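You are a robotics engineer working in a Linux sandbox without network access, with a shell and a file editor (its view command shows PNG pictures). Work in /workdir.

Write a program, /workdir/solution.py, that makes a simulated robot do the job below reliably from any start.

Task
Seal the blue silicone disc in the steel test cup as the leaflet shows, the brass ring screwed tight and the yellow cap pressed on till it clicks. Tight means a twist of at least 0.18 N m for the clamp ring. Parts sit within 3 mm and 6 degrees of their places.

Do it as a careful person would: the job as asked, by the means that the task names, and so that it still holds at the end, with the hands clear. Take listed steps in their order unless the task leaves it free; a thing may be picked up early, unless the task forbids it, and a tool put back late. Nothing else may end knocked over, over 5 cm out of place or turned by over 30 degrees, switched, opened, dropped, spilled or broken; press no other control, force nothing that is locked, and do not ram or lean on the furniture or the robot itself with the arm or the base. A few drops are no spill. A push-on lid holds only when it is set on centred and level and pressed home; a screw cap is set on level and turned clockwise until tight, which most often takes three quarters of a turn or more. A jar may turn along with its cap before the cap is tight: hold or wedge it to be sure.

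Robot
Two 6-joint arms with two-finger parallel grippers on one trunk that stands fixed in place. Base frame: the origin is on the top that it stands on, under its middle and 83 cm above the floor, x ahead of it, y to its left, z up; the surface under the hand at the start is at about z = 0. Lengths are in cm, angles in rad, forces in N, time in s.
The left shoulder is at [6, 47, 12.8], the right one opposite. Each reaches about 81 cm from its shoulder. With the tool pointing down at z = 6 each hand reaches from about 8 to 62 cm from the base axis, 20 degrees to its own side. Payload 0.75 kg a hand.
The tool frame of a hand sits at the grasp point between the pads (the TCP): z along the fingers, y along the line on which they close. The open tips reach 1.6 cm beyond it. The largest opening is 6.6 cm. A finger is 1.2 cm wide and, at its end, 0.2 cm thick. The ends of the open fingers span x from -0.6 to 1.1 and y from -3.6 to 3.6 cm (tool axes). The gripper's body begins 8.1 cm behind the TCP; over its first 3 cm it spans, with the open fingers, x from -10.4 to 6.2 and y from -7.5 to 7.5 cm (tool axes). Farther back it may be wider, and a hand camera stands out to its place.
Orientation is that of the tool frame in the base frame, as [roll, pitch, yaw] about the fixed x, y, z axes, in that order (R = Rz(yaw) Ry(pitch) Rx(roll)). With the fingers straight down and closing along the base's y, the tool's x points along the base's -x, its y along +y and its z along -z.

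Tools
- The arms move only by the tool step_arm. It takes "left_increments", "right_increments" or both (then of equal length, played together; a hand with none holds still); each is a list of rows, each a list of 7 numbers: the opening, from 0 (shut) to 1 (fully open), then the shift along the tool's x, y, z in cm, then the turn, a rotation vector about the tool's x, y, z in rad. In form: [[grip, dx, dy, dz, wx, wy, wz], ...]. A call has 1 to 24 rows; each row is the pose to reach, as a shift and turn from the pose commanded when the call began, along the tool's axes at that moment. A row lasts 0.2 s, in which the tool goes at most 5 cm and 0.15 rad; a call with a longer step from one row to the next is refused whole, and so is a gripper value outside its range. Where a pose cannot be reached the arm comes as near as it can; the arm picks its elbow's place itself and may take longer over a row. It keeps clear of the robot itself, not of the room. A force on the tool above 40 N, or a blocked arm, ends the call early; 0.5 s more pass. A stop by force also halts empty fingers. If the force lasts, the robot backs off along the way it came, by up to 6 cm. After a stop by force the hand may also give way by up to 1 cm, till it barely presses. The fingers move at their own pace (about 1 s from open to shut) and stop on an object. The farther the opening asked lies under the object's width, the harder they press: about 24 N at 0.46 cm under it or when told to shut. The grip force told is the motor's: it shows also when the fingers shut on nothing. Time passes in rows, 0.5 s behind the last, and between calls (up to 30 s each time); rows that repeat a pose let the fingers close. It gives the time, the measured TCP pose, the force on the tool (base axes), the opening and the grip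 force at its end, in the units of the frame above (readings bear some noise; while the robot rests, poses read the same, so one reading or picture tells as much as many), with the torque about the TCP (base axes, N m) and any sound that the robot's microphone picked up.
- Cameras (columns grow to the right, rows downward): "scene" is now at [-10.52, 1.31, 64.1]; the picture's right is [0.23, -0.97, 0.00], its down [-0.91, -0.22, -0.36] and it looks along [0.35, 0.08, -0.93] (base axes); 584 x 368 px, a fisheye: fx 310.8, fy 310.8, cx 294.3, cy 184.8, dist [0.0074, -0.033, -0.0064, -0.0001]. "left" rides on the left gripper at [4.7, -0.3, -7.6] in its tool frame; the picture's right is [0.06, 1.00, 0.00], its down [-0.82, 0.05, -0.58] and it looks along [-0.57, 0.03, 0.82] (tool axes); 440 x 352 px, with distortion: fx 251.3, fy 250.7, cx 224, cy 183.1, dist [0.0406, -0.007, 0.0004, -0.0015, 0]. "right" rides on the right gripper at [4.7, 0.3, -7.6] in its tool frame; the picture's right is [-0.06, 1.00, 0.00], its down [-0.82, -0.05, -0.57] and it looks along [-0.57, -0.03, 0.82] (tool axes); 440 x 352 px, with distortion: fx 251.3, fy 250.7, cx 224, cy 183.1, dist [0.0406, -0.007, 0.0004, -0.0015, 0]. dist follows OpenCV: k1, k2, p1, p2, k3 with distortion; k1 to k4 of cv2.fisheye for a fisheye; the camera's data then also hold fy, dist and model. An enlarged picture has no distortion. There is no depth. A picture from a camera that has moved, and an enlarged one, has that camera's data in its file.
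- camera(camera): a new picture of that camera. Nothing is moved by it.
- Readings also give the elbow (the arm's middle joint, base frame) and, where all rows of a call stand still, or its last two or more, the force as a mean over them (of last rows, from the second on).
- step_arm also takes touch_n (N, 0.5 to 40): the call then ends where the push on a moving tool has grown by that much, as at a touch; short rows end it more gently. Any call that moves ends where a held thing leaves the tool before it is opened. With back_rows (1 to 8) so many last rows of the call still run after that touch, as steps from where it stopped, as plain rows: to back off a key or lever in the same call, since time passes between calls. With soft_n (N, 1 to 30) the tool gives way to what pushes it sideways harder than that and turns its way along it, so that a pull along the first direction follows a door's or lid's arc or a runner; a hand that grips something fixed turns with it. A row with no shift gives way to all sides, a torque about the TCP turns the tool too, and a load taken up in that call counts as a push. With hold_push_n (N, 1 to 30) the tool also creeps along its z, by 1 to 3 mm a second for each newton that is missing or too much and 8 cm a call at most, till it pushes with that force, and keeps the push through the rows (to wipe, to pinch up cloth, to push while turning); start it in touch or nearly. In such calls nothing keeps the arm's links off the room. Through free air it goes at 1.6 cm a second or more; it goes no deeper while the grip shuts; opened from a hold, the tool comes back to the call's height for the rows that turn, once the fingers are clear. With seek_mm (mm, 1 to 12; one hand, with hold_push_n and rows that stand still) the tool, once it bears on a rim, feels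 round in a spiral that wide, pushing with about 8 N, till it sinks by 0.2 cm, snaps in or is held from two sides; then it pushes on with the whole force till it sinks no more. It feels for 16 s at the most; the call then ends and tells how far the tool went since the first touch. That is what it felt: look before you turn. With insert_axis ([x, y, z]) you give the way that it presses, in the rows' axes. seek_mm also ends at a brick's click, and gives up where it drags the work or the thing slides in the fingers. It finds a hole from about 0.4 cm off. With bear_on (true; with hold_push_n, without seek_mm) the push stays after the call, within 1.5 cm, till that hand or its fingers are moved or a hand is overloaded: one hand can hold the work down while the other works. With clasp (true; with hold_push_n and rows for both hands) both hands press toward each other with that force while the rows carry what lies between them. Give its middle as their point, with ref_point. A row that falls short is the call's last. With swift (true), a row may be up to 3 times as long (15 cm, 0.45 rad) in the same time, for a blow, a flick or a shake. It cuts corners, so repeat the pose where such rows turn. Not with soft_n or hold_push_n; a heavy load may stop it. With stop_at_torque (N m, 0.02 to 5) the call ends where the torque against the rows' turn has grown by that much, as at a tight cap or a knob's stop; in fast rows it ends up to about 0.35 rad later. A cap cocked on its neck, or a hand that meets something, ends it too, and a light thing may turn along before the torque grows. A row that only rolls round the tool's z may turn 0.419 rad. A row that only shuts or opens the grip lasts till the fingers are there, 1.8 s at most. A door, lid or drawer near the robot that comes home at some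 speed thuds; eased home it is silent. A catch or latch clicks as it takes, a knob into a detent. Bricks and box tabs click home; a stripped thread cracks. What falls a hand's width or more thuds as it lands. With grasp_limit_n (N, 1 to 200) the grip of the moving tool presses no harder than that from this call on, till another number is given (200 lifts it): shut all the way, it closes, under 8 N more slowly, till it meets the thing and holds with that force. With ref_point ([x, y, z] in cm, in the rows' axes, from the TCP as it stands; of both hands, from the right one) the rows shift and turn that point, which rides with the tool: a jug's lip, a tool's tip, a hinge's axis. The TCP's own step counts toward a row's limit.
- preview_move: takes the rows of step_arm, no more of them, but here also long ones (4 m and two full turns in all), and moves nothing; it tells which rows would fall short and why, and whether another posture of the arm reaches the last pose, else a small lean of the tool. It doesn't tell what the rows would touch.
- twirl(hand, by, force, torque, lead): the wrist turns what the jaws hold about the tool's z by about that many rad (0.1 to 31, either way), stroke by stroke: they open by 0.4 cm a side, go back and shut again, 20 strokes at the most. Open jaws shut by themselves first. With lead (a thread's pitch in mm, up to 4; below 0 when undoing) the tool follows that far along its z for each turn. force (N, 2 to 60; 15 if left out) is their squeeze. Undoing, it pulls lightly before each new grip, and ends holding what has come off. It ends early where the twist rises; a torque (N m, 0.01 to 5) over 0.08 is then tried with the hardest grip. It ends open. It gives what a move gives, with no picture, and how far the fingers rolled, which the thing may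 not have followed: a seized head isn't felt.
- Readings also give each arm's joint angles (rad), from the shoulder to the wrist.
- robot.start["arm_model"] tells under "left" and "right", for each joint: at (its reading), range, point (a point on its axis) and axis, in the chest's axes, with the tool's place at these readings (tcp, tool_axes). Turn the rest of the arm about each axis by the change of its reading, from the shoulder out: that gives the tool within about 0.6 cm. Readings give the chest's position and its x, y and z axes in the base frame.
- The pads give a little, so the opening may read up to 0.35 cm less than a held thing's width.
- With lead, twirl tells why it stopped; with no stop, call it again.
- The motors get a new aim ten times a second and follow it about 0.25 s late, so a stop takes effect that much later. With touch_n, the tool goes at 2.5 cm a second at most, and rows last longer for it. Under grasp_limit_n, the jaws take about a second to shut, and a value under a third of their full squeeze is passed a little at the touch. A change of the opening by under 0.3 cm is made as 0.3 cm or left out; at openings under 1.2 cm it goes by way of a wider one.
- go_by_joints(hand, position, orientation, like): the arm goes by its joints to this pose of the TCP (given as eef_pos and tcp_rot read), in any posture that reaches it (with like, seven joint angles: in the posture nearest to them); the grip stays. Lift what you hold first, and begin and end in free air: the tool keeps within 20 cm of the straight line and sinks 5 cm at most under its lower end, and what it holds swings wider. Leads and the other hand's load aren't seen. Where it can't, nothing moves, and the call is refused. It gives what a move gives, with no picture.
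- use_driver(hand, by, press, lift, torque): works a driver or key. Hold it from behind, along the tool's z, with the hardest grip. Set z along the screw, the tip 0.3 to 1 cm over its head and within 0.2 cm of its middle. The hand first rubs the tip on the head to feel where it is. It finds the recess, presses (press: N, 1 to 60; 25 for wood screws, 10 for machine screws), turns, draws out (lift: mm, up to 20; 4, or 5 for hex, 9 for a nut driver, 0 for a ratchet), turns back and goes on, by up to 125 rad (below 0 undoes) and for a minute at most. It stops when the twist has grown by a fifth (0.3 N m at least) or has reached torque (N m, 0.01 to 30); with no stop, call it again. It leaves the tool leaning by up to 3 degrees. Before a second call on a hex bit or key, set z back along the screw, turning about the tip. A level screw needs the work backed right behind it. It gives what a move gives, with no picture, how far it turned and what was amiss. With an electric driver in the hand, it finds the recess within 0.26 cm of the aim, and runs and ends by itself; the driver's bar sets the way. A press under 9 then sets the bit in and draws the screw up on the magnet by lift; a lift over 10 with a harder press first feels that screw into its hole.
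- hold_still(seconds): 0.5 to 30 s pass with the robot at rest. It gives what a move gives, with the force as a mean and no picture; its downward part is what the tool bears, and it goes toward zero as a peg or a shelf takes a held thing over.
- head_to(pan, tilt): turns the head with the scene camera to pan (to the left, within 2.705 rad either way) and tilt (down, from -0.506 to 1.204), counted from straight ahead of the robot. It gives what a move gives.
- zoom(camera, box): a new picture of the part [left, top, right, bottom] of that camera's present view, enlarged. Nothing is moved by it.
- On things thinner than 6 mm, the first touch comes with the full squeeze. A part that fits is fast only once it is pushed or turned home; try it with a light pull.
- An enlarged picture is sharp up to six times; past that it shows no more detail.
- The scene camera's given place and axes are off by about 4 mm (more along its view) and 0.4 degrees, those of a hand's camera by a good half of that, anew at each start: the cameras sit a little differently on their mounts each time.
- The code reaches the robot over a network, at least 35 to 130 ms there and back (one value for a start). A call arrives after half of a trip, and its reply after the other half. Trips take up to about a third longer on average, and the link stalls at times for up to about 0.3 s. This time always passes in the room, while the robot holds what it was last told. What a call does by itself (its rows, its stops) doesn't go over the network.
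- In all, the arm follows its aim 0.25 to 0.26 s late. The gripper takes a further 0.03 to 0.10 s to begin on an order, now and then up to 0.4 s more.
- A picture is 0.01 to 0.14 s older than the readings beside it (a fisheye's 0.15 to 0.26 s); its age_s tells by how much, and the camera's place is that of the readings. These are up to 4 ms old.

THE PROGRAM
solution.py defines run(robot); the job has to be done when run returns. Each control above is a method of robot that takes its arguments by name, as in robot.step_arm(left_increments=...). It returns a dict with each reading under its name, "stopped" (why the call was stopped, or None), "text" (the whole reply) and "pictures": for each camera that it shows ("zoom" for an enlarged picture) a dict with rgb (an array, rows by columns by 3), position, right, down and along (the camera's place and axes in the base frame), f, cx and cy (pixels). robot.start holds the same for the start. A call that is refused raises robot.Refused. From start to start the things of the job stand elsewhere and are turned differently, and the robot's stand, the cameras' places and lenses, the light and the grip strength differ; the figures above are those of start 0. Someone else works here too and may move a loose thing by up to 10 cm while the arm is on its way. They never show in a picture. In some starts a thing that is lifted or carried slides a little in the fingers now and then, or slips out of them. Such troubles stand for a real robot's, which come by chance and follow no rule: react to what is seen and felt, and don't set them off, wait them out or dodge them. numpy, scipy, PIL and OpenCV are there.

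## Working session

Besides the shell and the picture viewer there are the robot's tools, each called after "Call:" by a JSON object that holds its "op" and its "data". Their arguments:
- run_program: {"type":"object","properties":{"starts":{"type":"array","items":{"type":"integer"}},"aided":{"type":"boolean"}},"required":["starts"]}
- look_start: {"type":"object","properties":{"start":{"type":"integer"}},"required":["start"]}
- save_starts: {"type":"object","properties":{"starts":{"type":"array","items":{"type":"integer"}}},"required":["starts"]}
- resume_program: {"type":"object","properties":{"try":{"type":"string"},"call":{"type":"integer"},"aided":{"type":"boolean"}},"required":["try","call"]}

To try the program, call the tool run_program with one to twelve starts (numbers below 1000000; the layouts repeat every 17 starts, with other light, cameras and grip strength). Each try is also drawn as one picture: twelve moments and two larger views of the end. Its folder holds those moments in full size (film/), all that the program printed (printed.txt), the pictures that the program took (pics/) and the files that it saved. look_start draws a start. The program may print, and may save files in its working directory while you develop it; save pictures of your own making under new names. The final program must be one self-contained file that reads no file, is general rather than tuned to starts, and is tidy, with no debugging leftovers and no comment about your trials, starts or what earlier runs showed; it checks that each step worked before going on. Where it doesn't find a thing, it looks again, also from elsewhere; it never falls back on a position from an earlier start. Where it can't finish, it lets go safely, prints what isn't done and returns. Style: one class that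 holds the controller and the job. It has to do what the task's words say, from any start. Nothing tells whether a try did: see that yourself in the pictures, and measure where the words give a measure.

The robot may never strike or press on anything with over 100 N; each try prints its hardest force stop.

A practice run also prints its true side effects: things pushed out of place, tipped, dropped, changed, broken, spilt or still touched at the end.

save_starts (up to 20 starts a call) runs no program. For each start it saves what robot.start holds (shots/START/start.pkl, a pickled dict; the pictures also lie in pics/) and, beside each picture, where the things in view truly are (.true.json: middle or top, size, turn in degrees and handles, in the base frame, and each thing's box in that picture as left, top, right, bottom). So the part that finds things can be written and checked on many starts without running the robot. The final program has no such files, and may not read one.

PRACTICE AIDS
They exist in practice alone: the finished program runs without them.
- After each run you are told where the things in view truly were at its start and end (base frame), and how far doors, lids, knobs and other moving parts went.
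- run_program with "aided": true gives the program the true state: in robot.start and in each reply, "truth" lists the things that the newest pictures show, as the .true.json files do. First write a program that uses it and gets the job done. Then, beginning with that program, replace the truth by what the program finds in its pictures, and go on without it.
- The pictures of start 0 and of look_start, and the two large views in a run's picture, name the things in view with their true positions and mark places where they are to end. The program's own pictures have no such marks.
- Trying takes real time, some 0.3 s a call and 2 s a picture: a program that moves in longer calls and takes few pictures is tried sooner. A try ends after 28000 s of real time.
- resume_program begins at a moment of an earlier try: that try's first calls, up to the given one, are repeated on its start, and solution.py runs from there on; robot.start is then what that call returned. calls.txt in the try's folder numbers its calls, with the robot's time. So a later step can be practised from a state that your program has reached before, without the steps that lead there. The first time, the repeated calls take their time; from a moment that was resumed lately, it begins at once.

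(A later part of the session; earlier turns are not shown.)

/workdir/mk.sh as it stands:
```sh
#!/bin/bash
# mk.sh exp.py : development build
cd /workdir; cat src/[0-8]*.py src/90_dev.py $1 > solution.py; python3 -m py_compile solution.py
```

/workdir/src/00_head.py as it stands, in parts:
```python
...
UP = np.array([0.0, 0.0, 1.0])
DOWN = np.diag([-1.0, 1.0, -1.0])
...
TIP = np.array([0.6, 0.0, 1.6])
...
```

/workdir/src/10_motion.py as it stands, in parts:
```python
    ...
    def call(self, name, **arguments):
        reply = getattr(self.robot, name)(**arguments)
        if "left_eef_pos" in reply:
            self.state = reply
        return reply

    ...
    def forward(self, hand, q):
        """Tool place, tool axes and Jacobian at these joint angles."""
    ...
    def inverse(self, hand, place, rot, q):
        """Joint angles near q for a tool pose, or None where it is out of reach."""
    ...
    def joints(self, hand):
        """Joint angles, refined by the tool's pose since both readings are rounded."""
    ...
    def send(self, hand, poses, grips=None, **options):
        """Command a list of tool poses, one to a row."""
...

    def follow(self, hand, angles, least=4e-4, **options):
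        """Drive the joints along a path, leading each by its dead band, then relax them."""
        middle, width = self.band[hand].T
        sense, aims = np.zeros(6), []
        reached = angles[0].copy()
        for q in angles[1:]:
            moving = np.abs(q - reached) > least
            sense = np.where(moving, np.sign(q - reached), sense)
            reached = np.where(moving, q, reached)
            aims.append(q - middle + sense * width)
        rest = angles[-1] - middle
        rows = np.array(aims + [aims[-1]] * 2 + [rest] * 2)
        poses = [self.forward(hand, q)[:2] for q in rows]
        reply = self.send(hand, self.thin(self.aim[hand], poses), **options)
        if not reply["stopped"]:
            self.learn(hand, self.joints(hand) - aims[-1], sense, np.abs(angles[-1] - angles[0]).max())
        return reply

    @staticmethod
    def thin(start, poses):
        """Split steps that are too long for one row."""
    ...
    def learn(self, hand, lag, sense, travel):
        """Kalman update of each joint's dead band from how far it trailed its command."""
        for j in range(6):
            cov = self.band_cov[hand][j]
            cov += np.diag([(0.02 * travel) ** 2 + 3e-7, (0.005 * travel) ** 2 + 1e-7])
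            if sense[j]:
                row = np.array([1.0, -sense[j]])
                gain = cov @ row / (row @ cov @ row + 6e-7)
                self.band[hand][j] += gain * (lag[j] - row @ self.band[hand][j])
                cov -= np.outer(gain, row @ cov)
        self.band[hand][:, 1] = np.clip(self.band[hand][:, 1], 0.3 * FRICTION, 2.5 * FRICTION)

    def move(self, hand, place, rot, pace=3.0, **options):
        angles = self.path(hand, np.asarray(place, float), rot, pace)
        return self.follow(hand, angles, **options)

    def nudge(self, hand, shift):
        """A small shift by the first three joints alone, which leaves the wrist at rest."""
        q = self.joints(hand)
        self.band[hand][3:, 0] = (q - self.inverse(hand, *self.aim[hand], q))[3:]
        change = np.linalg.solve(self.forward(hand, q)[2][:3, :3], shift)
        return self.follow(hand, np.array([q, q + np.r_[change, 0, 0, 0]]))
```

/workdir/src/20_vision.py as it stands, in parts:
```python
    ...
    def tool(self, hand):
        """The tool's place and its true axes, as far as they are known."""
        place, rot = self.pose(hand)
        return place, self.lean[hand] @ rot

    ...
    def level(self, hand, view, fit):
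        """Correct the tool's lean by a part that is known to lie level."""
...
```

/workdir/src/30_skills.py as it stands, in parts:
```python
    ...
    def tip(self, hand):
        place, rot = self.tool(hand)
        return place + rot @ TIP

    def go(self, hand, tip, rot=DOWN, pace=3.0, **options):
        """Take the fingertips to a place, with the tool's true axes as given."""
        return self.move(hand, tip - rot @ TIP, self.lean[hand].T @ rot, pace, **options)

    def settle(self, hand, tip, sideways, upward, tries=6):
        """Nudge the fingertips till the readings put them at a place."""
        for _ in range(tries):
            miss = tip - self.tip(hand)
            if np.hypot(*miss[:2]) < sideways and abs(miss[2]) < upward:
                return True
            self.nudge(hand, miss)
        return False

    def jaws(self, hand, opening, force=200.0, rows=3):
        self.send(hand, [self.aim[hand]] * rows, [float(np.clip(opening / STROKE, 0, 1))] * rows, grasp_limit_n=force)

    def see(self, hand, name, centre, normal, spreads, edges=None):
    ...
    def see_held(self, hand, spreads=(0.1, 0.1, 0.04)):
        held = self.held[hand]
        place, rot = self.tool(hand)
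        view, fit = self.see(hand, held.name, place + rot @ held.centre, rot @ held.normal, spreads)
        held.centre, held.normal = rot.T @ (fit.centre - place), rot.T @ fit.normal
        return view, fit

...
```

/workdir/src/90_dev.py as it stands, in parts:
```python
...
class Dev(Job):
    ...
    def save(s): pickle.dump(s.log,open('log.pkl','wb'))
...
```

```bash
cd /workdir && cat > p4.py <<'E'
def run(robot):
    j=Dev(robot); h='left'
    j.move('right',[22,-36,25],DOWN); j.move('left',[24,14,12],DOWN); j.move('left',[24,14,9],DOWN)
    rng=np.random.default_rng(0)
    np.set_printoptions(precision=1,linewidth=220,formatter={'float':lambda v:f'{v:5.1f}'})
    base=j.inverse(h,*j.aim[h],j.joints(h)); cur=base.copy()
    for n in (1,5,12,24):
        print('rows',n); s=np.ones(3)
        for t in range(10):
            q0=j.joints(h)
            s=-s
            goal=base+np.r_[s*(np.array([6,13,13])+rng.uniform(0,3,3))*1e-3*[1,1,-1 if t//2%2 else 1],0,0,0]
            j.send(h,[j.forward(h,cur+(goal-cur)*k/n)[:2] for k in range(1,n+1)]); cur=goal
            q=j.joints(h); j.call('hold_still',seconds=1); q2=j.joints(h)
            print('dq',(q-q0)*1e3,'lag',(q-goal)*1e3,'then',(q2-q)*1e3)
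    j.save()
E
./mk.sh p4.py
```

```text
(no output)
```

Call:
{"op": "run_program", "data": {"starts": [13], "aided": true}}

```text
start 13: the program ran to its end; ended at 184 s after 83 calls; force stops 0; side effects: none; picture: runs/019_start13/film.png
truly, at the start (base frame, cm): test cup middle [20.8, 0.0, 2.2], turned 59.0 degrees; desiccant capsule middle [31.0, 20.4, 1.8], turned -94.0 degrees; flat gasket middle [23.5, 21.0, 1.7], turned -94.0 degrees; silicone disc middle [23.0, 13.0, 1.7], turned -94.0 degrees; flat gasket middle [30.4, 12.4, 1.7], turned -94.0 degrees; slip ring middle [23.5, -14.0, 2.0], turned -95.0 degrees; clamp ring middle [28.9, -32.0, 1.2], turned -61.0 degrees; dust cap middle [9.1, -29.7, 0.6], turned -138.0 degrees; parts board middle [26.1, -18.3, 0.9], turned -95.0 degrees; parts board middle [26.2, 16.7, 0.9], turned -94.0 degrees; table sign middle [54.0, 28.0, 5.5], turned -174.0 degrees; sealed pad case middle [32.2, -42.5, 1.6], turned -86.0 degrees; sealed button tin middle [23.5, -42.5, 1.7], turned -97.0 degrees; parts board middle [27.0, -42.5, 0.4], turned -90.0 degrees; leaflet middle [70.4, -8.0, 13.3], turned -103.0 degrees
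truly, at the end (base frame, cm): test cup middle [20.8, 0.0, 2.2], turned 59.0 degrees; desiccant capsule middle [31.0, 20.4, 1.8], turned -94.0 degrees; flat gasket middle [23.5, 21.0, 1.7], turned -94.0 degrees; silicone disc middle [23.0, 13.0, 1.7], turned -94.0 degrees; flat gasket middle [30.4, 12.4, 1.7], turned -94.0 degrees; slip ring middle [23.5, -14.0, 2.0], turned -95.0 degrees; clamp ring middle [28.9, -32.0, 1.2], turned -61.0 degrees; dust cap middle [9.1, -29.7, 0.6], turned -138.0 degrees; parts board middle [26.2, 16.7, 0.9], turned -94.0 degrees; sealed button tin middle [23.5, -42.5, 1.7], turned -97.0 degrees; parts board middle [27.0, -42.5, 0.4], turned -90.0 degrees; sealed pad case middle [32.2, -42.5, 1.6], turned -86.0 degrees; parts board middle [26.1, -18.3, 0.9], turned -95.0 degrees; table sign middle [54.0, 28.0, 5.5], turned -174.0 degrees; sixth island drawer middle [8.2, -16.0, -17.1], slid to 0.0 (shut 0.0, open 36.0)
truly, parts that move: sixth island drawer slides from 0 (shut) to 360 (open) mm: 0 at the start, 0 to 0 on the way, 0 at the end
  5.4  -0.1] lag [  3.9   8.2   9.9  -3.5   4.8   1.7] then [  0.0  -0.6  -1.0  -0.8  -0.2   0.2]
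dq [  8.4   9.3  10.9   1.6  -6.1   0.8] lag [ -2.6 -10.5  -8.6  -2.7  -1.4   2.6] then [  0.2   0.6   0.4  -0.1   0.5   0.1]
dq [ -6.4 -11.9   6.3  -2.6   3.8   2.4] lag [  5.6   7.8  -1.0  -5.4   2.9   5.2] then [ -0.2  -0.5   0.4  -0.1  -0.8  -0.1]
dq [  0.5  11.6 -17.6   3.9  -0.7  -1.6] lag [ -7.0 -11.7  11.6  -1.5   1.4   3.6] then [  0.2   0.3  -1.2   0.3  -0.2  -0.5]
dq [ -0.4 -10.6  -4.1  -2.5  -2.2  -1.2] lag [  6.3   8.7   5.0  -3.8  -1.0   1.8] then [ -0.2  -0.5  -0.5   0.1   0.2  -0.1]
dq [  5.8   8.5  25.3   0.7  -5.5   0.2] lag [ -2.6 -14.0  -0.8  -2.9  -6.2   1.9] then [  0.2   3.2   0.8   0.0   0.5   0.1]
dq [ -8.1 -10.1   0.4  -2.7  -0.5   0.2] lag [  5.6   8.3   1.1  -5.6  -6.2   2.1] then [ -0.1  -0.5   0.8  -0.0  -0.8  -0.0]
dq [  5.3   8.0 -17.0   4.0   4.0   1.3] lag [ -5.5 -13.2  15.4  -1.6  -3.0   3.4] then [  0.5   0.2  -1.0  -0.6   0.1  -0.6]
dq [ -5.4  -7.3  -7.7   0.1  -0.7  -0.2] lag [  4.4   9.5   6.4  -2.2  -3.7   2.6] then [ -0.5  -1.3   0.4   0.1  -2.2   0.2]
dq [  9.8   9.7  20.9  -0.4   1.0   1.9] lag [ -2.4 -10.7  -2.6  -2.5  -4.9   4.7] then [ -0.1   0.7   0.7   0.3  -0.3  -0.1]
rows 24
dq [ -9.1 -10.3 -15.9  -0.8   6.4  -1.7] lag [  6.0   9.0  10.4  -3.0   1.3   2.8] then [ -0.1  -0.7  -0.9  -0.4  -0.4   0.0]
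dq [  8.8  10.6  15.2  -2.2  -2.3   1.7] lag [ -2.7 -13.0  -4.3  -5.6  -1.4   4.6] then [ -0.0   0.4   0.9   0.4  -0.3  -1.1]
dq [ -8.9  -8.9   1.4  -0.7   5.5  -0.2] lag [  3.3  10.3  -1.8  -5.9   3.7   3.2] then [ -0.9  -3.3   0.8   0.8  -7.3  -0.6]
dq [  6.1  12.2 -15.6   2.7   2.7  -2.1] lag [ -6.4 -11.1  12.8  -2.3  -0.9   0.5] then [  0.0   0.1  -0.9   0.2  -0.1  -0.0]
dq [ -5.9 -11.7  -6.3  -0.2  -3.1   1.1] lag [  4.6   7.6   5.7  -2.3  -4.1   1.6] then [ -0.3  -0.8   0.0   0.1  -0.7   0.3]
dq [ 10.4  14.9  23.7  -1.3  -5.8  -0.1] lag [ -1.3  -8.4  -0.2  -3.5 -10.5   1.8] then [  0.2  -0.2   1.3   0.1  -0.7   0.1]
dq [ -7.4  -7.4  -0.3   1.5  10.6  -0.4] lag [  5.2  13.5   1.8  -2.0  -0.6   1.5] then [ -0.1  -0.7  -0.2  -0.0  -0.0  -0.0]
dq [  5.2   7.3 -18.9  -1.6   2.6   5.5] lag [ -1.9 -10.2  10.5  -3.6   1.9   6.9] then [  0.5   0.1  -1.0  -0.6  -0.5  -0.6]
dq [ -9.9 -13.3  -3.7   1.2  -1.8  -5.2] lag [  3.1   6.3   8.5  -3.0  -0.4   1.1] then [ -0.4  -1.3  -0.1   0.3  -2.1   0.2]
dq [  9.1  14.8  16.9  -2.9   0.2   3.7] lag [ -2.6 -10.3  -3.7  -5.5  -2.4   5.0] then [  0.6   0.2   1.2   0.4  -0.1   0.2]
```

```bash
cd /workdir && cat runs/019_start13/printed.txt | cut -c1-170
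```

```text
rows 1
dq [ -0.1  -6.0  -6.2  -1.6   1.9   0.3] lag [  3.3  12.2   9.0  -5.4   1.4   0.4] then [ -0.3  -2.5   0.1  -0.1  -2.4  -0.2]
dq [  3.8   8.9  10.8   2.3   2.2  -0.6] lag [ -7.2 -10.7  -8.9  -3.2   1.2  -0.4] then [  2.0   0.6   3.0  -0.5   0.2   0.0]
dq [ -0.3 -13.7   7.1  -1.7  -4.9   0.8] lag [  8.3   6.8   2.3  -5.3  -3.5   0.5] then [ -0.9  -1.2   0.0   0.8   0.8  -0.7]
dq [  3.1  14.5 -16.5   3.8  -0.4  -0.2] lag [ -6.1 -10.5  13.5  -0.7  -3.0  -0.5] then [  1.2   0.5  -1.7   0.1   1.4   0.6]
dq [ -8.6 -10.9  -2.5  -3.5   1.2   2.0] lag [  3.9   7.7  11.5  -4.1  -0.5   2.1] then [ -0.2  -2.7  -1.7   0.4  -0.7  -0.7]
dq [  4.6  12.8  13.4   1.4  -1.1   0.5] lag [ -6.8 -10.9  -6.6  -2.4  -2.3   1.9] then [  0.6   0.4   2.4   0.2  -1.1   0.3]
dq [ -4.7  -8.7  -0.1  -1.2   1.4  -0.1] lag [  2.6  10.6  -2.8  -3.4  -2.0   2.1] then [ -0.0  -3.9   1.9  -1.2  -1.4  -0.3]
dq [  1.6  13.6 -14.9   3.8  -1.0  -1.0] lag [ -9.2  -9.0  12.3  -0.8  -4.5   0.9] then [  0.3   1.2  -2.0   0.1   0.6   0.1]
dq [ -3.3 -10.5  -2.0  -1.3   4.9  -0.4] lag [  2.1  10.9   9.3  -2.0   1.0   0.6] then [ -0.3  -0.1  -2.7  -0.1  -0.4  -0.1]
dq [  7.9   2.1  21.7  -0.2  -2.4  -0.6] lag [ -7.1 -16.3  -2.7  -2.3  -1.7  -0.1] then [ -0.6   1.0   1.2   0.1   0.1  -0.3]
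rows 5
dq [ -3.1  -6.3 -13.7  -5.0   3.5   0.6] lag [  6.2   7.6  13.2  -7.3   1.8   0.2] then [ -1.3  -1.0  -1.2   0.3  -3.0  -0.7]
dq [  6.8  13.2  12.2   0.9  -5.9   0.6] lag [ -4.5  -8.9  -3.1  -6.0  -7.1   0.1] then [  0.4   0.4   0.8  -0.8  -0.4   0.4]
dq [ -3.1 -12.6   0.9   2.2   8.2   1.1] lag [  8.4   9.1  -3.3  -4.6   0.7   1.5] then [ -3.5  -3.1  -0.5   0.4   0.4  -0.4]
dq [  3.5  14.7 -12.6   3.8  -2.6   1.4] lag [ -6.2  -9.7  13.4  -0.4  -1.5   2.6] then [  0.4   0.4  -1.2   0.2   0.2   0.2]
dq [ -1.8 -10.4  -3.6  -2.5  -2.8  -0.9] lag [  7.2   9.1   8.8  -2.7  -4.1   1.9] then [ -0.7  -2.3  -0.8  -0.1   1.6  -0.3]
dq [  9.9   7.1  21.1  -2.8  -1.5  -0.1] lag [ -0.1 -13.9   0.0  -5.6  -4.0   1.4] then [  0.2   0.1   1.3  -0.3  -0.5   0.2]
dq [ -9.7  -4.2   0.2   1.9   3.8   0.3] lag [  5.3  11.2   1.1  -4.0  -0.7   1.9] then [ -1.5  -1.9   0.4   0.2  -0.7  -0.8]
dq [  1.6  14.3 -19.3   3.7   0.3   1.0] lag [ -7.5  -7.5  10.8  -0.1  -1.2   2.2] then [  0.4   1.2  -1.2  -0.3  -0.3  -0.7]
dq [ -2.1 -14.0  -1.1  -3.2   4.5  -0.4] lag [  4.5   8.8   9.6  -3.5   3.1   1.1] then [ -0.5  -0.1  -1.6   0.2   1.0   0.7]
dq [  3.9   6.3  14.4   1.2  -5.6   0.7] lag [ -7.6 -12.2  -5.1  -2.1  -1.5   2.4] then [  0.8   2.4   0.6   0.0   0.9  -0.6]
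rows 12
dq [ -4.9  -9.3 -12.1  -1.4   5.4  -0.1] lag [  3.9   8.2   9.9  -3.5   4.8   1.7] then [  0.0  -0.6  -1.0  -0.8  -0.2   0.2]
dq [  8.4   9.3  10.9   1.6  -6.1   0.8] lag [ -2.6 -10.5  -8.6  -2.7  -1.4   2.6] then [  0.2   0.6   0.4  -0.1   0.5   0.1]
dq [ -6.4 -11.9   6.3  -2.6   3.8   2.4] lag [  5.6   7.8  -1.0  -5.4   2.9   5.2] then [ -0.2  -0.5   0.4  -0.1  -0.8  -0.1]
dq [  0.5  11.6 -17.6   3.9  -0.7  -1.6] lag [ -7.0 -11.7  11.6  -1.5   1.4   3.6] then [  0.2   0.3  -1.2   0.3  -0.2  -0.5]
dq [ -0.4 -10.6  -4.1  -2.5  -2.2  -1.2] lag [  6.3   8.7   5.0  -3.8  -1.0   1.8] then [ -0.2  -0.5  -0.5   0.1   0.2  -0.1]
dq [  5.8   8.5  25.3   0.7  -5.5   0.2] lag [ -2.6 -14.0  -0.8  -2.9  -6.2   1.9] then [  0.2   3.2   0.8   0.0   0.5   0.1]
dq [ -8.1 -10.1   0.4  -2.7  -0.5   0.2] lag [  5.6   8.3   1.1  -5.6  -6.2   2.1] then [ -0.1  -0.5   0.8  -0.0  -0.8  -0.0]
dq [  5.3   8.0 -17.0   4.0   4.0   1.3] lag [ -5.5 -13.2  15.4  -1.6  -3.0   3.4] then [  0.5   0.2  -1.0  -0.6   0.1  -0.6]
dq [ -5.4  -7.3  -7.7   0.1  -0.7  -0.2] lag [  4.4   9.5   6.4  -2.2  -3.7   2.6] then [ -0.5  -1.3   0.4   0.1  -2.2   0.2]
dq [  9.8   9.7  20.9  -0.4   1.0   1.9] lag [ -2.4 -10.7  -2.6  -2.5  -4.9   4.7] then [ -0.1   0.7   0.7   0.3  -0.3  -0.1]
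rows 24
dq [ -9.1 -10.3 -15.9  -0.8   6.4  -1.7] lag [  6.0   9.0  10.4  -3.0   1.3   2.8] then [ -0.1  -0.7  -0.9  -0.4  -0.4   0.0]
dq [  8.8  10.6  15.2  -2.2  -2.3   1.7] lag [ -2.7 -13.0  -4.3  -5.6  -1.4   4.6] then [ -0.0   0.4   0.9   0.4  -0.3  -1.1]
dq [ -8.9  -8.9   1.4  -0.7   5.5  -0.2] lag [  3.3  10.3  -1.8  -5.9   3.7   3.2] then [ -0.9  -3.3   0.8   0.8  -7.3  -0.6]
dq [  6.1  12.2 -15.6   2.7   2.7  -2.1] lag [ -6.4 -11.1  12.8  -2.3  -0.9   0.5] then [  0.0   0.1  -0.9   0.2  -0.1  -0.0]
dq [ -5.9 -11.7  -6.3  -0.2  -3.1   1.1] lag [  4.6   7.6   5.7  -2.3  -4.1   1.6] then [ -0.3  -0.8   0.0   0.1  -0.7   0.3]
dq [ 10.4  14.9  23.7  -1.3  -5.8  -0.1] lag [ -1.3  -8.4  -0.2  -3.5 -10.5   1.8] then [  0.2  -0.2   1.3   0.1  -0.7   0.1]
dq [ -7.4  -7.4  -0.3   1.5  10.6  -0.4] lag [  5.2  13.5   1.8  -2.0  -0.6   1.5] then [ -0.1  -0.7  -0.2  -0.0  -0.0  -0.0]
dq [  5.2   7.3 -18.9  -1.6   2.6   5.5] lag [ -1.9 -10.2  10.5  -3.6   1.9   6.9] then [  0.5   0.1  -1.0  -0.6  -0.5  -0.6]
dq [ -9.9 -13.3  -3.7   1.2  -1.8  -5.2] lag [  3.1   6.3   8.5  -3.0  -0.4   1.1] then [ -0.4  -1.3  -0.1   0.3  -2.1   0.2]
dq [  9.1  14.8  16.9  -2.9   0.2   3.7] lag [ -2.6 -10.3  -3.7  -5.5  -2.4   5.0] then [  0.6   0.2   1.2   0.4  -0.1   0.2]
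```

```bash
cd /workdir && cat > p4.py <<'E'
def run(robot):
    j=Dev(robot); h='left'
    j.move('right',[22,-36,25],DOWN); j.move('left',[24,14,12],DOWN); j.move('left',[24,14,9],DOWN)
    rng=np.random.default_rng(0)
    np.set_printoptions(precision=1,linewidth=220,formatter={'float':lambda v:f'{v:5.1f}'})
    base=j.inverse(h,*j.aim[h],j.joints(h)); cur=base.copy()
    def rep(tag):
        q=j.joints(h); print(tag,'%.1f'%j.state['time'],'q-base',(q-base)*1e3,'lag',(q-cur)*1e3)
    rep('start')
    for t in range(4): j.call('hold_still',seconds=1); rep('hold ')
    for t in range(6): j.send(h,[j.aim[h]]*5); rep('zero ')
    for t in range(4): j.jaws(h,4+t%2); rep('jaws ')
    for t in range(8):
        cur=base+np.array([0,1,0,0,0,0])*2e-3*(-1)**t; j.send(h,[j.forward(h,cur)[:2]]*5); rep('tiny2')
    for t in range(25):
        cur=base+np.array([0,1,0,0,0,0])*1.5e-3*t; j.send(h,[j.forward(h,cur)[:2]]); rep('step2')
    base=cur.copy()
    for t in range(20):
        cur=base+np.array([0,0,1,0,0,0])*1.5e-3*t; j.send(h,[j.forward(h,cur)[:2]]); rep('step3')
    j.save()
E
./mk.sh p4.py
```

```text
(no output)
```

Call:
{"op": "run_program", "data": {"starts": [13], "aided": true}}

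```text
start 13: the program ran to its end; ended at 82 s after 70 calls; force stops 0; side effects: none; picture: runs/020_start13/film.png
truly, at the start (base frame, cm): test cup middle [20.8, 0.0, 2.2], turned 59.0 degrees; desiccant capsule middle [31.0, 20.4, 1.8], turned -94.0 degrees; flat gasket middle [23.5, 21.0, 1.7], turned -94.0 degrees; silicone disc middle [23.0, 13.0, 1.7], turned -94.0 degrees; flat gasket middle [30.4, 12.4, 1.7], turned -94.0 degrees; slip ring middle [23.5, -14.0, 2.0], turned -95.0 degrees; clamp ring middle [28.9, -32.0, 1.2], turned -61.0 degrees; dust cap middle [9.1, -29.7, 0.6], turned -138.0 degrees; parts board middle [26.1, -18.3, 0.9], turned -95.0 degrees; parts board middle [26.2, 16.7, 0.9], turned -94.0 degrees; table sign middle [54.0, 28.0, 5.5], turned -174.0 degrees; sealed pad case middle [32.2, -42.5, 1.6], turned -86.0 degrees; sealed button tin middle [23.5, -42.5, 1.7], turned -97.0 degrees; parts board middle [27.0, -42.5, 0.4], turned -90.0 degrees; leaflet middle [70.4, -8.0, 13.3], turned -103.0 degrees
truly, at the end (base frame, cm): test cup middle [20.8, 0.0, 2.2], turned 59.0 degrees; desiccant capsule middle [31.0, 20.4, 1.8], turned -94.0 degrees; flat gasket middle [23.5, 21.0, 1.7], turned -94.0 degrees; silicone disc middle [23.0, 13.0, 1.7], turned -94.0 degrees; flat gasket middle [30.4, 12.4, 1.7], turned -94.0 degrees; slip ring middle [23.5, -14.0, 2.0], turned -95.0 degrees; clamp ring middle [28.9, -32.0, 1.2], turned -61.0 degrees; dust cap middle [9.1, -29.7, 0.6], turned -138.0 degrees; parts board middle [26.2, 16.7, 0.9], turned -94.0 degrees; sealed button tin middle [23.5, -42.5, 1.7], turned -97.0 degrees; parts board middle [27.0, -42.5, 0.4], turned -90.0 degrees; sealed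 pad case middle [32.2, -42.5, 1.6], turned -86.0 degrees; parts board middle [26.1, -18.3, 0.9], turned -95.0 degrees; table sign middle [54.0, 28.0, 5.5], turned -174.0 degrees; sixth island drawer middle [8.2, -16.0, -17.1], slid to 0.0 (shut 0.0, open 36.0)
truly, parts that move: sixth island drawer slides from 0 (shut) to 360 (open) mm: 0 at the start, 0 to 0 on the way, 0 at the end
   2.3] lag [ -2.4  -9.8   1.9  -4.7   0.2   2.3]
step2 61.8 q-base [ -2.2  19.0   1.7  -5.0  -1.8   2.5] lag [ -2.2 -11.0   1.7  -5.0  -1.8   2.5]
step2 62.7 q-base [ -2.4  18.9   2.9  -4.2  -7.4   2.2] lag [ -2.4 -12.6   2.9  -4.2  -7.4   2.2]
step2 63.6 q-base [ -2.6  22.1   3.6  -3.8  -7.2   2.0] lag [ -2.6 -10.9   3.6  -3.8  -7.2   2.0]
step2 64.4 q-base [ -2.5  24.7   2.6  -4.0  -3.8   2.1] lag [ -2.5  -9.8   2.6  -4.0  -3.8   2.1]
step2 65.3 q-base [ -2.5  24.7   2.6  -4.0  -3.8   2.1] lag [ -2.5 -11.3   2.6  -4.0  -3.8   2.1]
step3 66.1 q-base [ -2.5 -11.3   3.0  -4.0  -3.8   2.1] lag [ -2.5 -11.3   3.0  -4.0  -3.8   2.1]
step3 66.9 q-base [ -2.4 -11.1   3.1  -4.0  -5.1   2.1] lag [ -2.4 -11.1   1.6  -4.0  -5.1   2.1]
step3 67.8 q-base [ -2.4 -10.9   3.5  -4.0  -5.2   2.2] lag [ -2.4 -10.9   0.5  -4.0  -5.2   2.2]
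step3 68.6 q-base [ -2.5 -11.3   4.7  -3.8  -6.6   1.6] lag [ -2.5 -11.3   0.2  -3.8  -6.6   1.6]
step3 69.5 q-base [ -2.4  -9.7   6.1  -3.9   1.6   2.1] lag [ -2.4  -9.7   0.1  -3.9   1.6   2.1]
step3 70.3 q-base [ -2.0  -8.1   6.1  -4.2   1.5   2.3] lag [ -2.0  -8.1  -1.4  -4.2   1.5   2.3]
step3 71.1 q-base [ -2.0  -7.9   6.2  -4.2   1.3   2.3] lag [ -2.0  -7.9  -2.8  -4.2   1.3   2.3]
step3 72.0 q-base [ -2.3  -7.7   6.6  -3.9  -1.3   2.1] lag [ -2.3  -7.7  -3.9  -3.9  -1.3   2.1]
step3 72.8 q-base [ -2.2  -8.0  11.6  -4.3  -4.0   2.3] lag [ -2.2  -8.0  -0.4  -4.3  -4.0   2.3]
step3 73.6 q-base [ -2.3  -7.8  12.0  -4.3  -4.2   2.2] lag [ -2.3  -7.8  -1.5  -4.3  -4.2   2.2]
step3 74.5 q-base [ -2.4  -7.3  12.4  -6.6  -4.0   1.6] lag [ -2.4  -7.3  -2.6  -6.6  -4.0   1.6]
step3 75.3 q-base [ -1.8  -7.2  12.6  -7.2  -2.4   2.1] lag [ -1.8  -7.2  -3.9  -7.2  -2.4   2.1]
step3 76.1 q-base [ -2.2  -7.1  15.2  -7.0  -2.5   1.8] lag [ -2.2  -7.1  -2.8  -7.0  -2.5   1.8]
step3 77.0 q-base [ -2.4  -7.1  20.6  -5.5  -4.3   2.4] lag [ -2.4  -7.1   1.1  -5.5  -4.3   2.4]
step3 77.8 q-base [ -2.5  -7.4  24.5  -5.6  -8.0   2.3] lag [ -2.5  -7.4   3.5  -5.6  -8.0   2.3]
step3 78.9 q-base [ -1.6  -6.9  24.3  -8.0  -5.7   2.2] lag [ -1.6  -6.9   1.8  -8.0  -5.7   2.2]
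step3 79.7 q-base [ -1.7  -7.1  24.8  -6.3  -6.0   1.8] lag [ -1.7  -7.1   0.8  -6.3  -6.0   1.8]
step3 80.5 q-base [ -1.4  -7.0  26.4  -7.0  -7.4   2.1] lag [ -1.4  -7.0   0.9  -7.0  -7.4   2.1]
step3 81.4 q-base [ -2.2  -7.4  29.8  -7.4  -9.1   1.8] lag [ -2.2  -7.4   2.8  -7.4  -9.1   1.8]
step3 82.2 q-base [ -2.3  -7.7  30.5  -7.8  -3.8   1.8] lag [ -2.3  -7.7   2.0  -7.8  -3.8   1.8]
```

```bash
cd /workdir && cat runs/020_start13/printed.txt | cut -c1-170
```

```text
start 8.9 q-base [ -4.5   4.4   2.1  -3.7  -0.5   0.1] lag [ -4.5   4.4   2.1  -3.7  -0.5   0.1]
hold  10.5 q-base [ -4.5   4.4   1.7  -3.5  -1.4   0.1] lag [ -4.5   4.4   1.7  -3.5  -1.4   0.1]
hold  12.2 q-base [ -4.5   4.0   1.6  -3.5  -1.1   0.1] lag [ -4.5   4.0   1.6  -3.5  -1.1   0.1]
hold  13.8 q-base [ -4.5   3.8   1.5  -3.5  -0.9   0.1] lag [ -4.5   3.8   1.5  -3.5  -0.9   0.1]
hold  15.4 q-base [ -4.4   3.1   2.0  -3.0  -1.8   0.0] lag [ -4.4   3.1   2.0  -3.0  -1.8   0.0]
zero  17.0 q-base [ -4.5   2.8   2.1  -3.5  -1.6  -0.9] lag [ -4.5   2.8   2.1  -3.5  -1.6  -0.9]
zero  18.7 q-base [ -4.5   2.3   2.5  -3.5  -2.0  -0.9] lag [ -4.5   2.3   2.5  -3.5  -2.0  -0.9]
zero  20.3 q-base [ -4.1   2.1   2.4  -4.1  -2.3  -0.6] lag [ -4.1   2.1   2.4  -4.1  -2.3  -0.6]
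zero  21.9 q-base [ -3.9   1.8   2.4  -4.0  -2.1  -0.5] lag [ -3.9   1.8   2.4  -4.0  -2.1  -0.5]
zero  23.6 q-base [ -4.1   1.3   2.7  -3.7  -2.5  -0.7] lag [ -4.1   1.3   2.7  -3.7  -2.5  -0.7]
zero  25.2 q-base [ -4.1   1.1   2.6  -3.7  -2.4  -0.7] lag [ -4.1   1.1   2.6  -3.7  -2.4  -0.7]
jaws  26.9 q-base [ -4.1   0.9   2.6  -0.5  -1.3  -0.3] lag [ -4.1   0.9   2.6  -0.5  -1.3  -0.3]
jaws  28.3 q-base [ -4.1   1.0   1.7  -5.1  -0.4  -0.4] lag [ -4.1   1.0   1.7  -5.1  -0.4  -0.4]
jaws  29.7 q-base [ -3.9   0.9   2.2  -0.5  -0.5  -0.3] lag [ -3.9   0.9   2.2  -0.5  -0.5  -0.3]
jaws  31.2 q-base [ -3.8   0.5   2.5  -5.2   0.3  -0.2] lag [ -3.8   0.5   2.5  -5.2   0.3  -0.2]
tiny2 32.8 q-base [ -3.2   0.3   2.3  -6.0  -1.0   0.2] lag [ -3.2  -1.7   2.3  -6.0  -1.0   0.2]
tiny2 34.5 q-base [ -2.9   0.5   2.1  -6.3  -1.0   1.4] lag [ -2.9   2.5   2.1  -6.3  -1.0   1.4]
tiny2 36.1 q-base [ -2.9   0.3   2.0  -6.3  -0.9   1.4] lag [ -2.9  -1.7   2.0  -6.3  -0.9   1.4]
tiny2 37.7 q-base [ -2.8   0.1   2.3  -5.8  -1.5   1.4] lag [ -2.8   2.1   2.3  -5.8  -1.5   1.4]
tiny2 39.4 q-base [ -2.8   0.1   2.3  -6.6  -3.1   1.6] lag [ -2.8  -1.9   2.3  -6.6  -3.1   1.6]
tiny2 41.0 q-base [ -2.5  -0.2   2.3  -6.7  -3.4   2.8] lag [ -2.5   1.8   2.3  -6.7  -3.4   2.8]
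tiny2 42.6 q-base [ -2.5  -0.0   1.7  -7.0  -1.9   2.8] lag [ -2.5  -2.0   1.7  -7.0  -1.9   2.8]
tiny2 44.3 q-base [ -2.4  -0.5   1.7  -6.6   1.4   2.8] lag [ -2.4   1.5   1.7  -6.6   1.4   2.8]
step2 45.1 q-base [ -2.2  -0.2   1.1  -6.9   1.1   1.9] lag [ -2.2  -0.2   1.1  -6.9   1.1   1.9]
step2 46.0 q-base [ -2.2  -0.4   1.1  -6.9   1.3   1.9] lag [ -2.2  -1.9   1.1  -6.9   1.3   1.9]
step2 46.8 q-base [ -2.0  -0.3   1.1  -7.4  -1.6   2.6] lag [ -2.0  -3.3   1.1  -7.4  -1.6   2.6]
step2 47.6 q-base [ -1.8  -0.4   1.2  -7.4  -1.5   2.7] lag [ -1.8  -4.9   1.2  -7.4  -1.5   2.7]
step2 48.5 q-base [ -2.1   0.5   0.6  -4.7   4.4   2.5] lag [ -2.1  -5.5   0.6  -4.7   4.4   2.5]
step2 49.3 q-base [ -2.2   1.0  -0.2  -4.8   4.8   2.5] lag [ -2.2  -6.5  -0.2  -4.8   4.8   2.5]
step2 50.1 q-base [ -2.0   0.7   0.2  -5.0   3.6   2.7] lag [ -2.0  -8.3   0.2  -5.0   3.6   2.7]
step2 51.0 q-base [ -1.9   0.9   0.0  -5.0   3.5   2.7] lag [ -1.9  -9.6   0.0  -5.0   3.5   2.7]
step2 51.8 q-base [ -2.1  -0.0   0.2  -4.5   0.4   2.0] lag [ -2.1 -12.0   0.2  -4.5   0.4   2.0]
step2 52.6 q-base [ -2.6   0.6   1.1  -5.2  -7.6   2.9] lag [ -2.6 -12.9   1.1  -5.2  -7.6   2.9]
step2 53.5 q-base [ -2.2   8.6   1.4  -4.6  -3.8   2.4] lag [ -2.2  -6.4   1.4  -4.6  -3.8   2.4]
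step2 54.3 q-base [ -2.3   8.7   1.6  -4.6  -3.8   2.4] lag [ -2.3  -7.8   1.6  -4.6  -3.8   2.4]
step2 55.1 q-base [ -2.3   8.7   1.6  -4.6  -3.8   2.4] lag [ -2.3  -9.3   1.6  -4.6  -3.8   2.4]
step2 56.0 q-base [ -2.4   8.8   1.9  -4.4  -5.4   2.3] lag [ -2.4 -10.7   1.9  -4.4  -5.4   2.3]
step2 56.8 q-base [ -2.4   9.0   2.0  -4.4  -5.5   2.3] lag [ -2.4 -12.0   2.0  -4.4  -5.5   2.3]
step2 57.6 q-base [ -2.2   9.2   2.0  -5.2  -5.2   2.6] lag [ -2.2 -13.3   2.0  -5.2  -5.2   2.6]
step2 58.5 q-base [ -2.3  16.1   2.4  -4.6  -1.6   2.4] lag [ -2.3  -7.9   2.4  -4.6  -1.6   2.4]
step2 59.3 q-base [ -2.4  18.2   2.1  -4.7   0.0   2.3] lag [ -2.4  -7.3   2.1  -4.7   0.0   2.3]
step2 60.1 q-base [ -2.4  18.5   1.8  -4.7   0.4   2.3] lag [ -2.4  -8.5   1.8  -4.7   0.4   2.3]
step2 61.0 q-base [ -2.4  18.7   1.9  -4.7   0.2   2.3] lag [ -2.4  -9.8   1.9  -4.7   0.2   2.3]
step2 61.8 q-base [ -2.2  19.0   1.7  -5.0  -1.8   2.5] lag [ -2.2 -11.0   1.7  -5.0  -1.8   2.5]
step2 62.7 q-base [ -2.4  18.9   2.9  -4.2  -7.4   2.2] lag [ -2.4 -12.6   2.9  -4.2  -7.4   2.2]
step2 63.6 q-base [ -2.6  22.1   3.6  -3.8  -7.2   2.0] lag [ -2.6 -10.9   3.6  -3.8  -7.2   2.0]
step2 64.4 q-base [ -2.5  24.7   2.6  -4.0  -3.8   2.1] lag [ -2.5  -9.8   2.6  -4.0  -3.8   2.1]
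step2 65.3 q-base [ -2.5  24.7   2.6  -4.0  -3.8   2.1] lag [ -2.5 -11.3   2.6  -4.0  -3.8   2.1]
step3 66.1 q-base [ -2.5 -11.3   3.0  -4.0  -3.8   2.1] lag [ -2.5 -11.3   3.0  -4.0  -3.8   2.1]
step3 66.9 q-base [ -2.4 -11.1   3.1  -4.0  -5.1   2.1] lag [ -2.4 -11.1   1.6  -4.0  -5.1   2.1]
step3 67.8 q-base [ -2.4 -10.9   3.5  -4.0  -5.2   2.2] lag [ -2.4 -10.9   0.5  -4.0  -5.2   2.2]
step3 68.6 q-base [ -2.5 -11.3   4.7  -3.8  -6.6   1.6] lag [ -2.5 -11.3   0.2  -3.8  -6.6   1.6]
step3 69.5 q-base [ -2.4  -9.7   6.1  -3.9   1.6   2.1] lag [ -2.4  -9.7   0.1  -3.9   1.6   2.1]
step3 70.3 q-base [ -2.0  -8.1   6.1  -4.2   1.5   2.3] lag [ -2.0  -8.1  -1.4  -4.2   1.5   2.3]
step3 71.1 q-base [ -2.0  -7.9   6.2  -4.2   1.3   2.3] lag [ -2.0  -7.9  -2.8  -4.2   1.3   2.3]
step3 72.0 q-base [ -2.3  -7.7   6.6  -3.9  -1.3   2.1] lag [ -2.3  -7.7  -3.9  -3.9  -1.3   2.1]
step3 72.8 q-base [ -2.2  -8.0  11.6  -4.3  -4.0   2.3] lag [ -2.2  -8.0  -0.4  -4.3  -4.0   2.3]
step3 73.6 q-base [ -2.3  -7.8  12.0  -4.3  -4.2   2.2] lag [ -2.3  -7.8  -1.5  -4.3  -4.2   2.2]
step3 74.5 q-base [ -2.4  -7.3  12.4  -6.6  -4.0   1.6] lag [ -2.4  -7.3  -2.6  -6.6  -4.0   1.6]
step3 75.3 q-base [ -1.8  -7.2  12.6  -7.2  -2.4   2.1] lag [ -1.8  -7.2  -3.9  -7.2  -2.4   2.1]
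step3 76.1 q-base [ -2.2  -7.1  15.2  -7.0  -2.5   1.8] lag [ -2.2  -7.1  -2.8  -7.0  -2.5   1.8]
step3 77.0 q-base [ -2.4  -7.1  20.6  -5.5  -4.3   2.4] lag [ -2.4  -7.1   1.1  -5.5  -4.3   2.4]
step3 77.8 q-base [ -2.5  -7.4  24.5  -5.6  -8.0   2.3] lag [ -2.5  -7.4   3.5  -5.6  -8.0   2.3]
step3 78.9 q-base [ -1.6  -6.9  24.3  -8.0  -5.7   2.2] lag [ -1.6  -6.9   1.8  -8.0  -5.7   2.2]
step3 79.7 q-base [ -1.7  -7.1  24.8  -6.3  -6.0   1.8] lag [ -1.7  -7.1   0.8  -6.3  -6.0   1.8]
step3 80.5 q-base [ -1.4  -7.0  26.4  -7.0  -7.4   2.1] lag [ -1.4  -7.0   0.9  -7.0  -7.4   2.1]
step3 81.4 q-base [ -2.2  -7.4  29.8  -7.4  -9.1   1.8] lag [ -2.2  -7.4   2.8  -7.4  -9.1   1.8]
step3 82.2 q-base [ -2.3  -7.7  30.5  -7.8  -3.8   1.8] lag [ -2.3  -7.7   2.0  -7.8  -3.8   1.8]
```

```bash
cd /workdir
python3 - <<'E'
s=open('src/10_motion.py').read()
a=s.index('    def follow('); b=s.index('    @staticmethod\n    def thin')
s=s[:a]+'''    def follow(self, hand, angles, least=6e-4, **options):
        """Drive the joints along a path, leading each by its dead band, then relax them."""
        middle, width = self.band[hand].T
        idle = self.inverse(hand, *self.aim[hand], angles[0])
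        idle = angles[0] - middle if idle is None else idle
        sense, aims = np.zeros(6), []
        reached = angles[0].copy()
        for q in angles[1:]:
            moving = np.abs(q - reached) > least
            sense = np.where(moving, np.sign(q - reached), sense)
            reached = np.where(moving, q, reached)
            aims.append(np.where(sense, q - middle + sense * width, idle))
        rest = np.where(sense, angles[-1] - middle, idle)
        poses = [self.forward(hand, q)[:2] for q in aims + [aims[-1]] * 2 + [rest]]
        reply = self.send(hand, self.thin(self.aim[hand], poses), **options)
        if not reply["stopped"]:
            self.learn(hand, self.joints(hand) - aims[-1], sense, np.abs(angles[-1] - angles[0]).max())
        return reply

'''+s[b:]
s=s.replace("row @ cov @ row + 6e-7","row @ cov @ row + 2e-6")
a=s.index('    def nudge(')
s=s[:a]+'''    def nudge(self, hand, shift, wrist=False):
        """A small shift of the fingertips by the first three joints, or a finer, level one by the wrist."""
        q = self.joints(hand)
        _, rot, jacobian = self.forward(hand, q)
        rates = jacobian[:3] + np.cross(jacobian[3:].T, rot @ TIP).T
        change = np.zeros(6)
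        if wrist:
            change[3:5] = np.linalg.solve(rates[:2, 3:5], shift[:2])
        else:
            change[:3] = np.linalg.solve(rates[:, :3], shift)
        return self.follow(hand, np.array([q, q + change]), least=1e-3)
'''
open('src/10_motion.py','w').write(s)
s=open('src/30_skills.py').read()
a=s.index('    def settle('); b=s.index('    def jaws')
s=s[:a]+'''    def settle(self, hand, tip, sideways, upward, tries=12):
        """Nudge the fingertips till the readings put them at a place."""
        trace = []
        for _ in range(tries):
            miss = tip - self.tip(hand)
            aside = np.hypot(*miss[:2])
            trace.append("%.0f,%.0f" % (aside * 100, miss[2] * 100))
            if aside < sideways and abs(miss[2]) < upward:
                print("  settled", *trace)
                return True
            self.nudge(hand, miss, wrist=aside < 0.3 and abs(miss[2]) < upward)
        print("  UNSETTLED", *trace)
        return False

'''+s[b:]
open('src/30_skills.py','w').write(s)
E
cat > p3.py <<'E'
def run(robot):
    j=Dev(robot)
    j.call('head_to',pan=0,tilt=1.2)
    j.move('right',[22,-36,25],DOWN); j.move('left',[22,34,25],DOWN)
    T=j.call('camera',camera='scene')['truth']
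    top=lambda n,k=0:[np.r_[t['centre'][:2],t['foot_top_z'][1]] for t in T if t['name']==n][k]
    h='left'; cup=top('desiccant capsule')
    j.go(h,cup+4*UP)
    v,f=j.see(h,'capsule',cup,UP,(.8,.4,.05)); j.level(h,v,f); off=f.centre-cup
    for k,w,force,depth,dx in((0,0,1,.35,0),(1,0,1,.35,0),(0,0,1,.42,0),(1,0,1,.28,0),(0,0,1,.28,0),(1,0,1,.42,0),(0,0,2,.35,0),(1,0,3,.35,0)):
        print('---',w,force,depth,dx)
        name='gasket'; g=top('flat gasket',k)+off
        j.grip[h]=.8; j.go(h,g+2*UP); v,f=j.see(h,name,g,UP,(.5,.3,.015))
        if f.quality<.6: continue
        goal=f.centre-depth*UP+[dx,0,0]
        j.go(h,goal,pace=.7); v,f=j.see(h,name,f.centre,UP,(.2,.1,.015)); goal=f.centre-depth*UP+[dx,0,0]; j.settle(h,goal,.06,.04)
        j.jaws(h,w,force,8); p,R=j.tool(h); t0=j.tip(h)
        j.held[h]=SimpleNamespace(name=name,centre=R.T@(f.centre-p)*[1,0,1],normal=R.T@f.normal)
        print('shut',j.state['left_opening'],j.state['left_finger_force']); j.see_held(h)
        for up in(1.2,0):
            if up: j.nudge(h,t0+up*UP-j.tip(h))
            else: j.go(h,t0+[0,-3,4]); j.go(h,t0+[0,0,1.2])
            print('lift',j.tip(h)-t0,j.state['left_opening'],j.state['left_finger_force'])
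            if j.state['left_opening']<3.8: break
            v,f=j.see_held(h,(.15,.2,.05))
        else:
            d=j.held[h].centre[2]-1.6; t1=t0+(.25+d+depth)*UP; j.go(h,t1,pace=.7); j.settle(h,t1,.05,.1)
        j.jaws(h,5.4,force); j.held[h]=None; j.go(h,t0+4*UP)
    j.save()
E
./mk.sh p3.py
```

```text
(no output)
```

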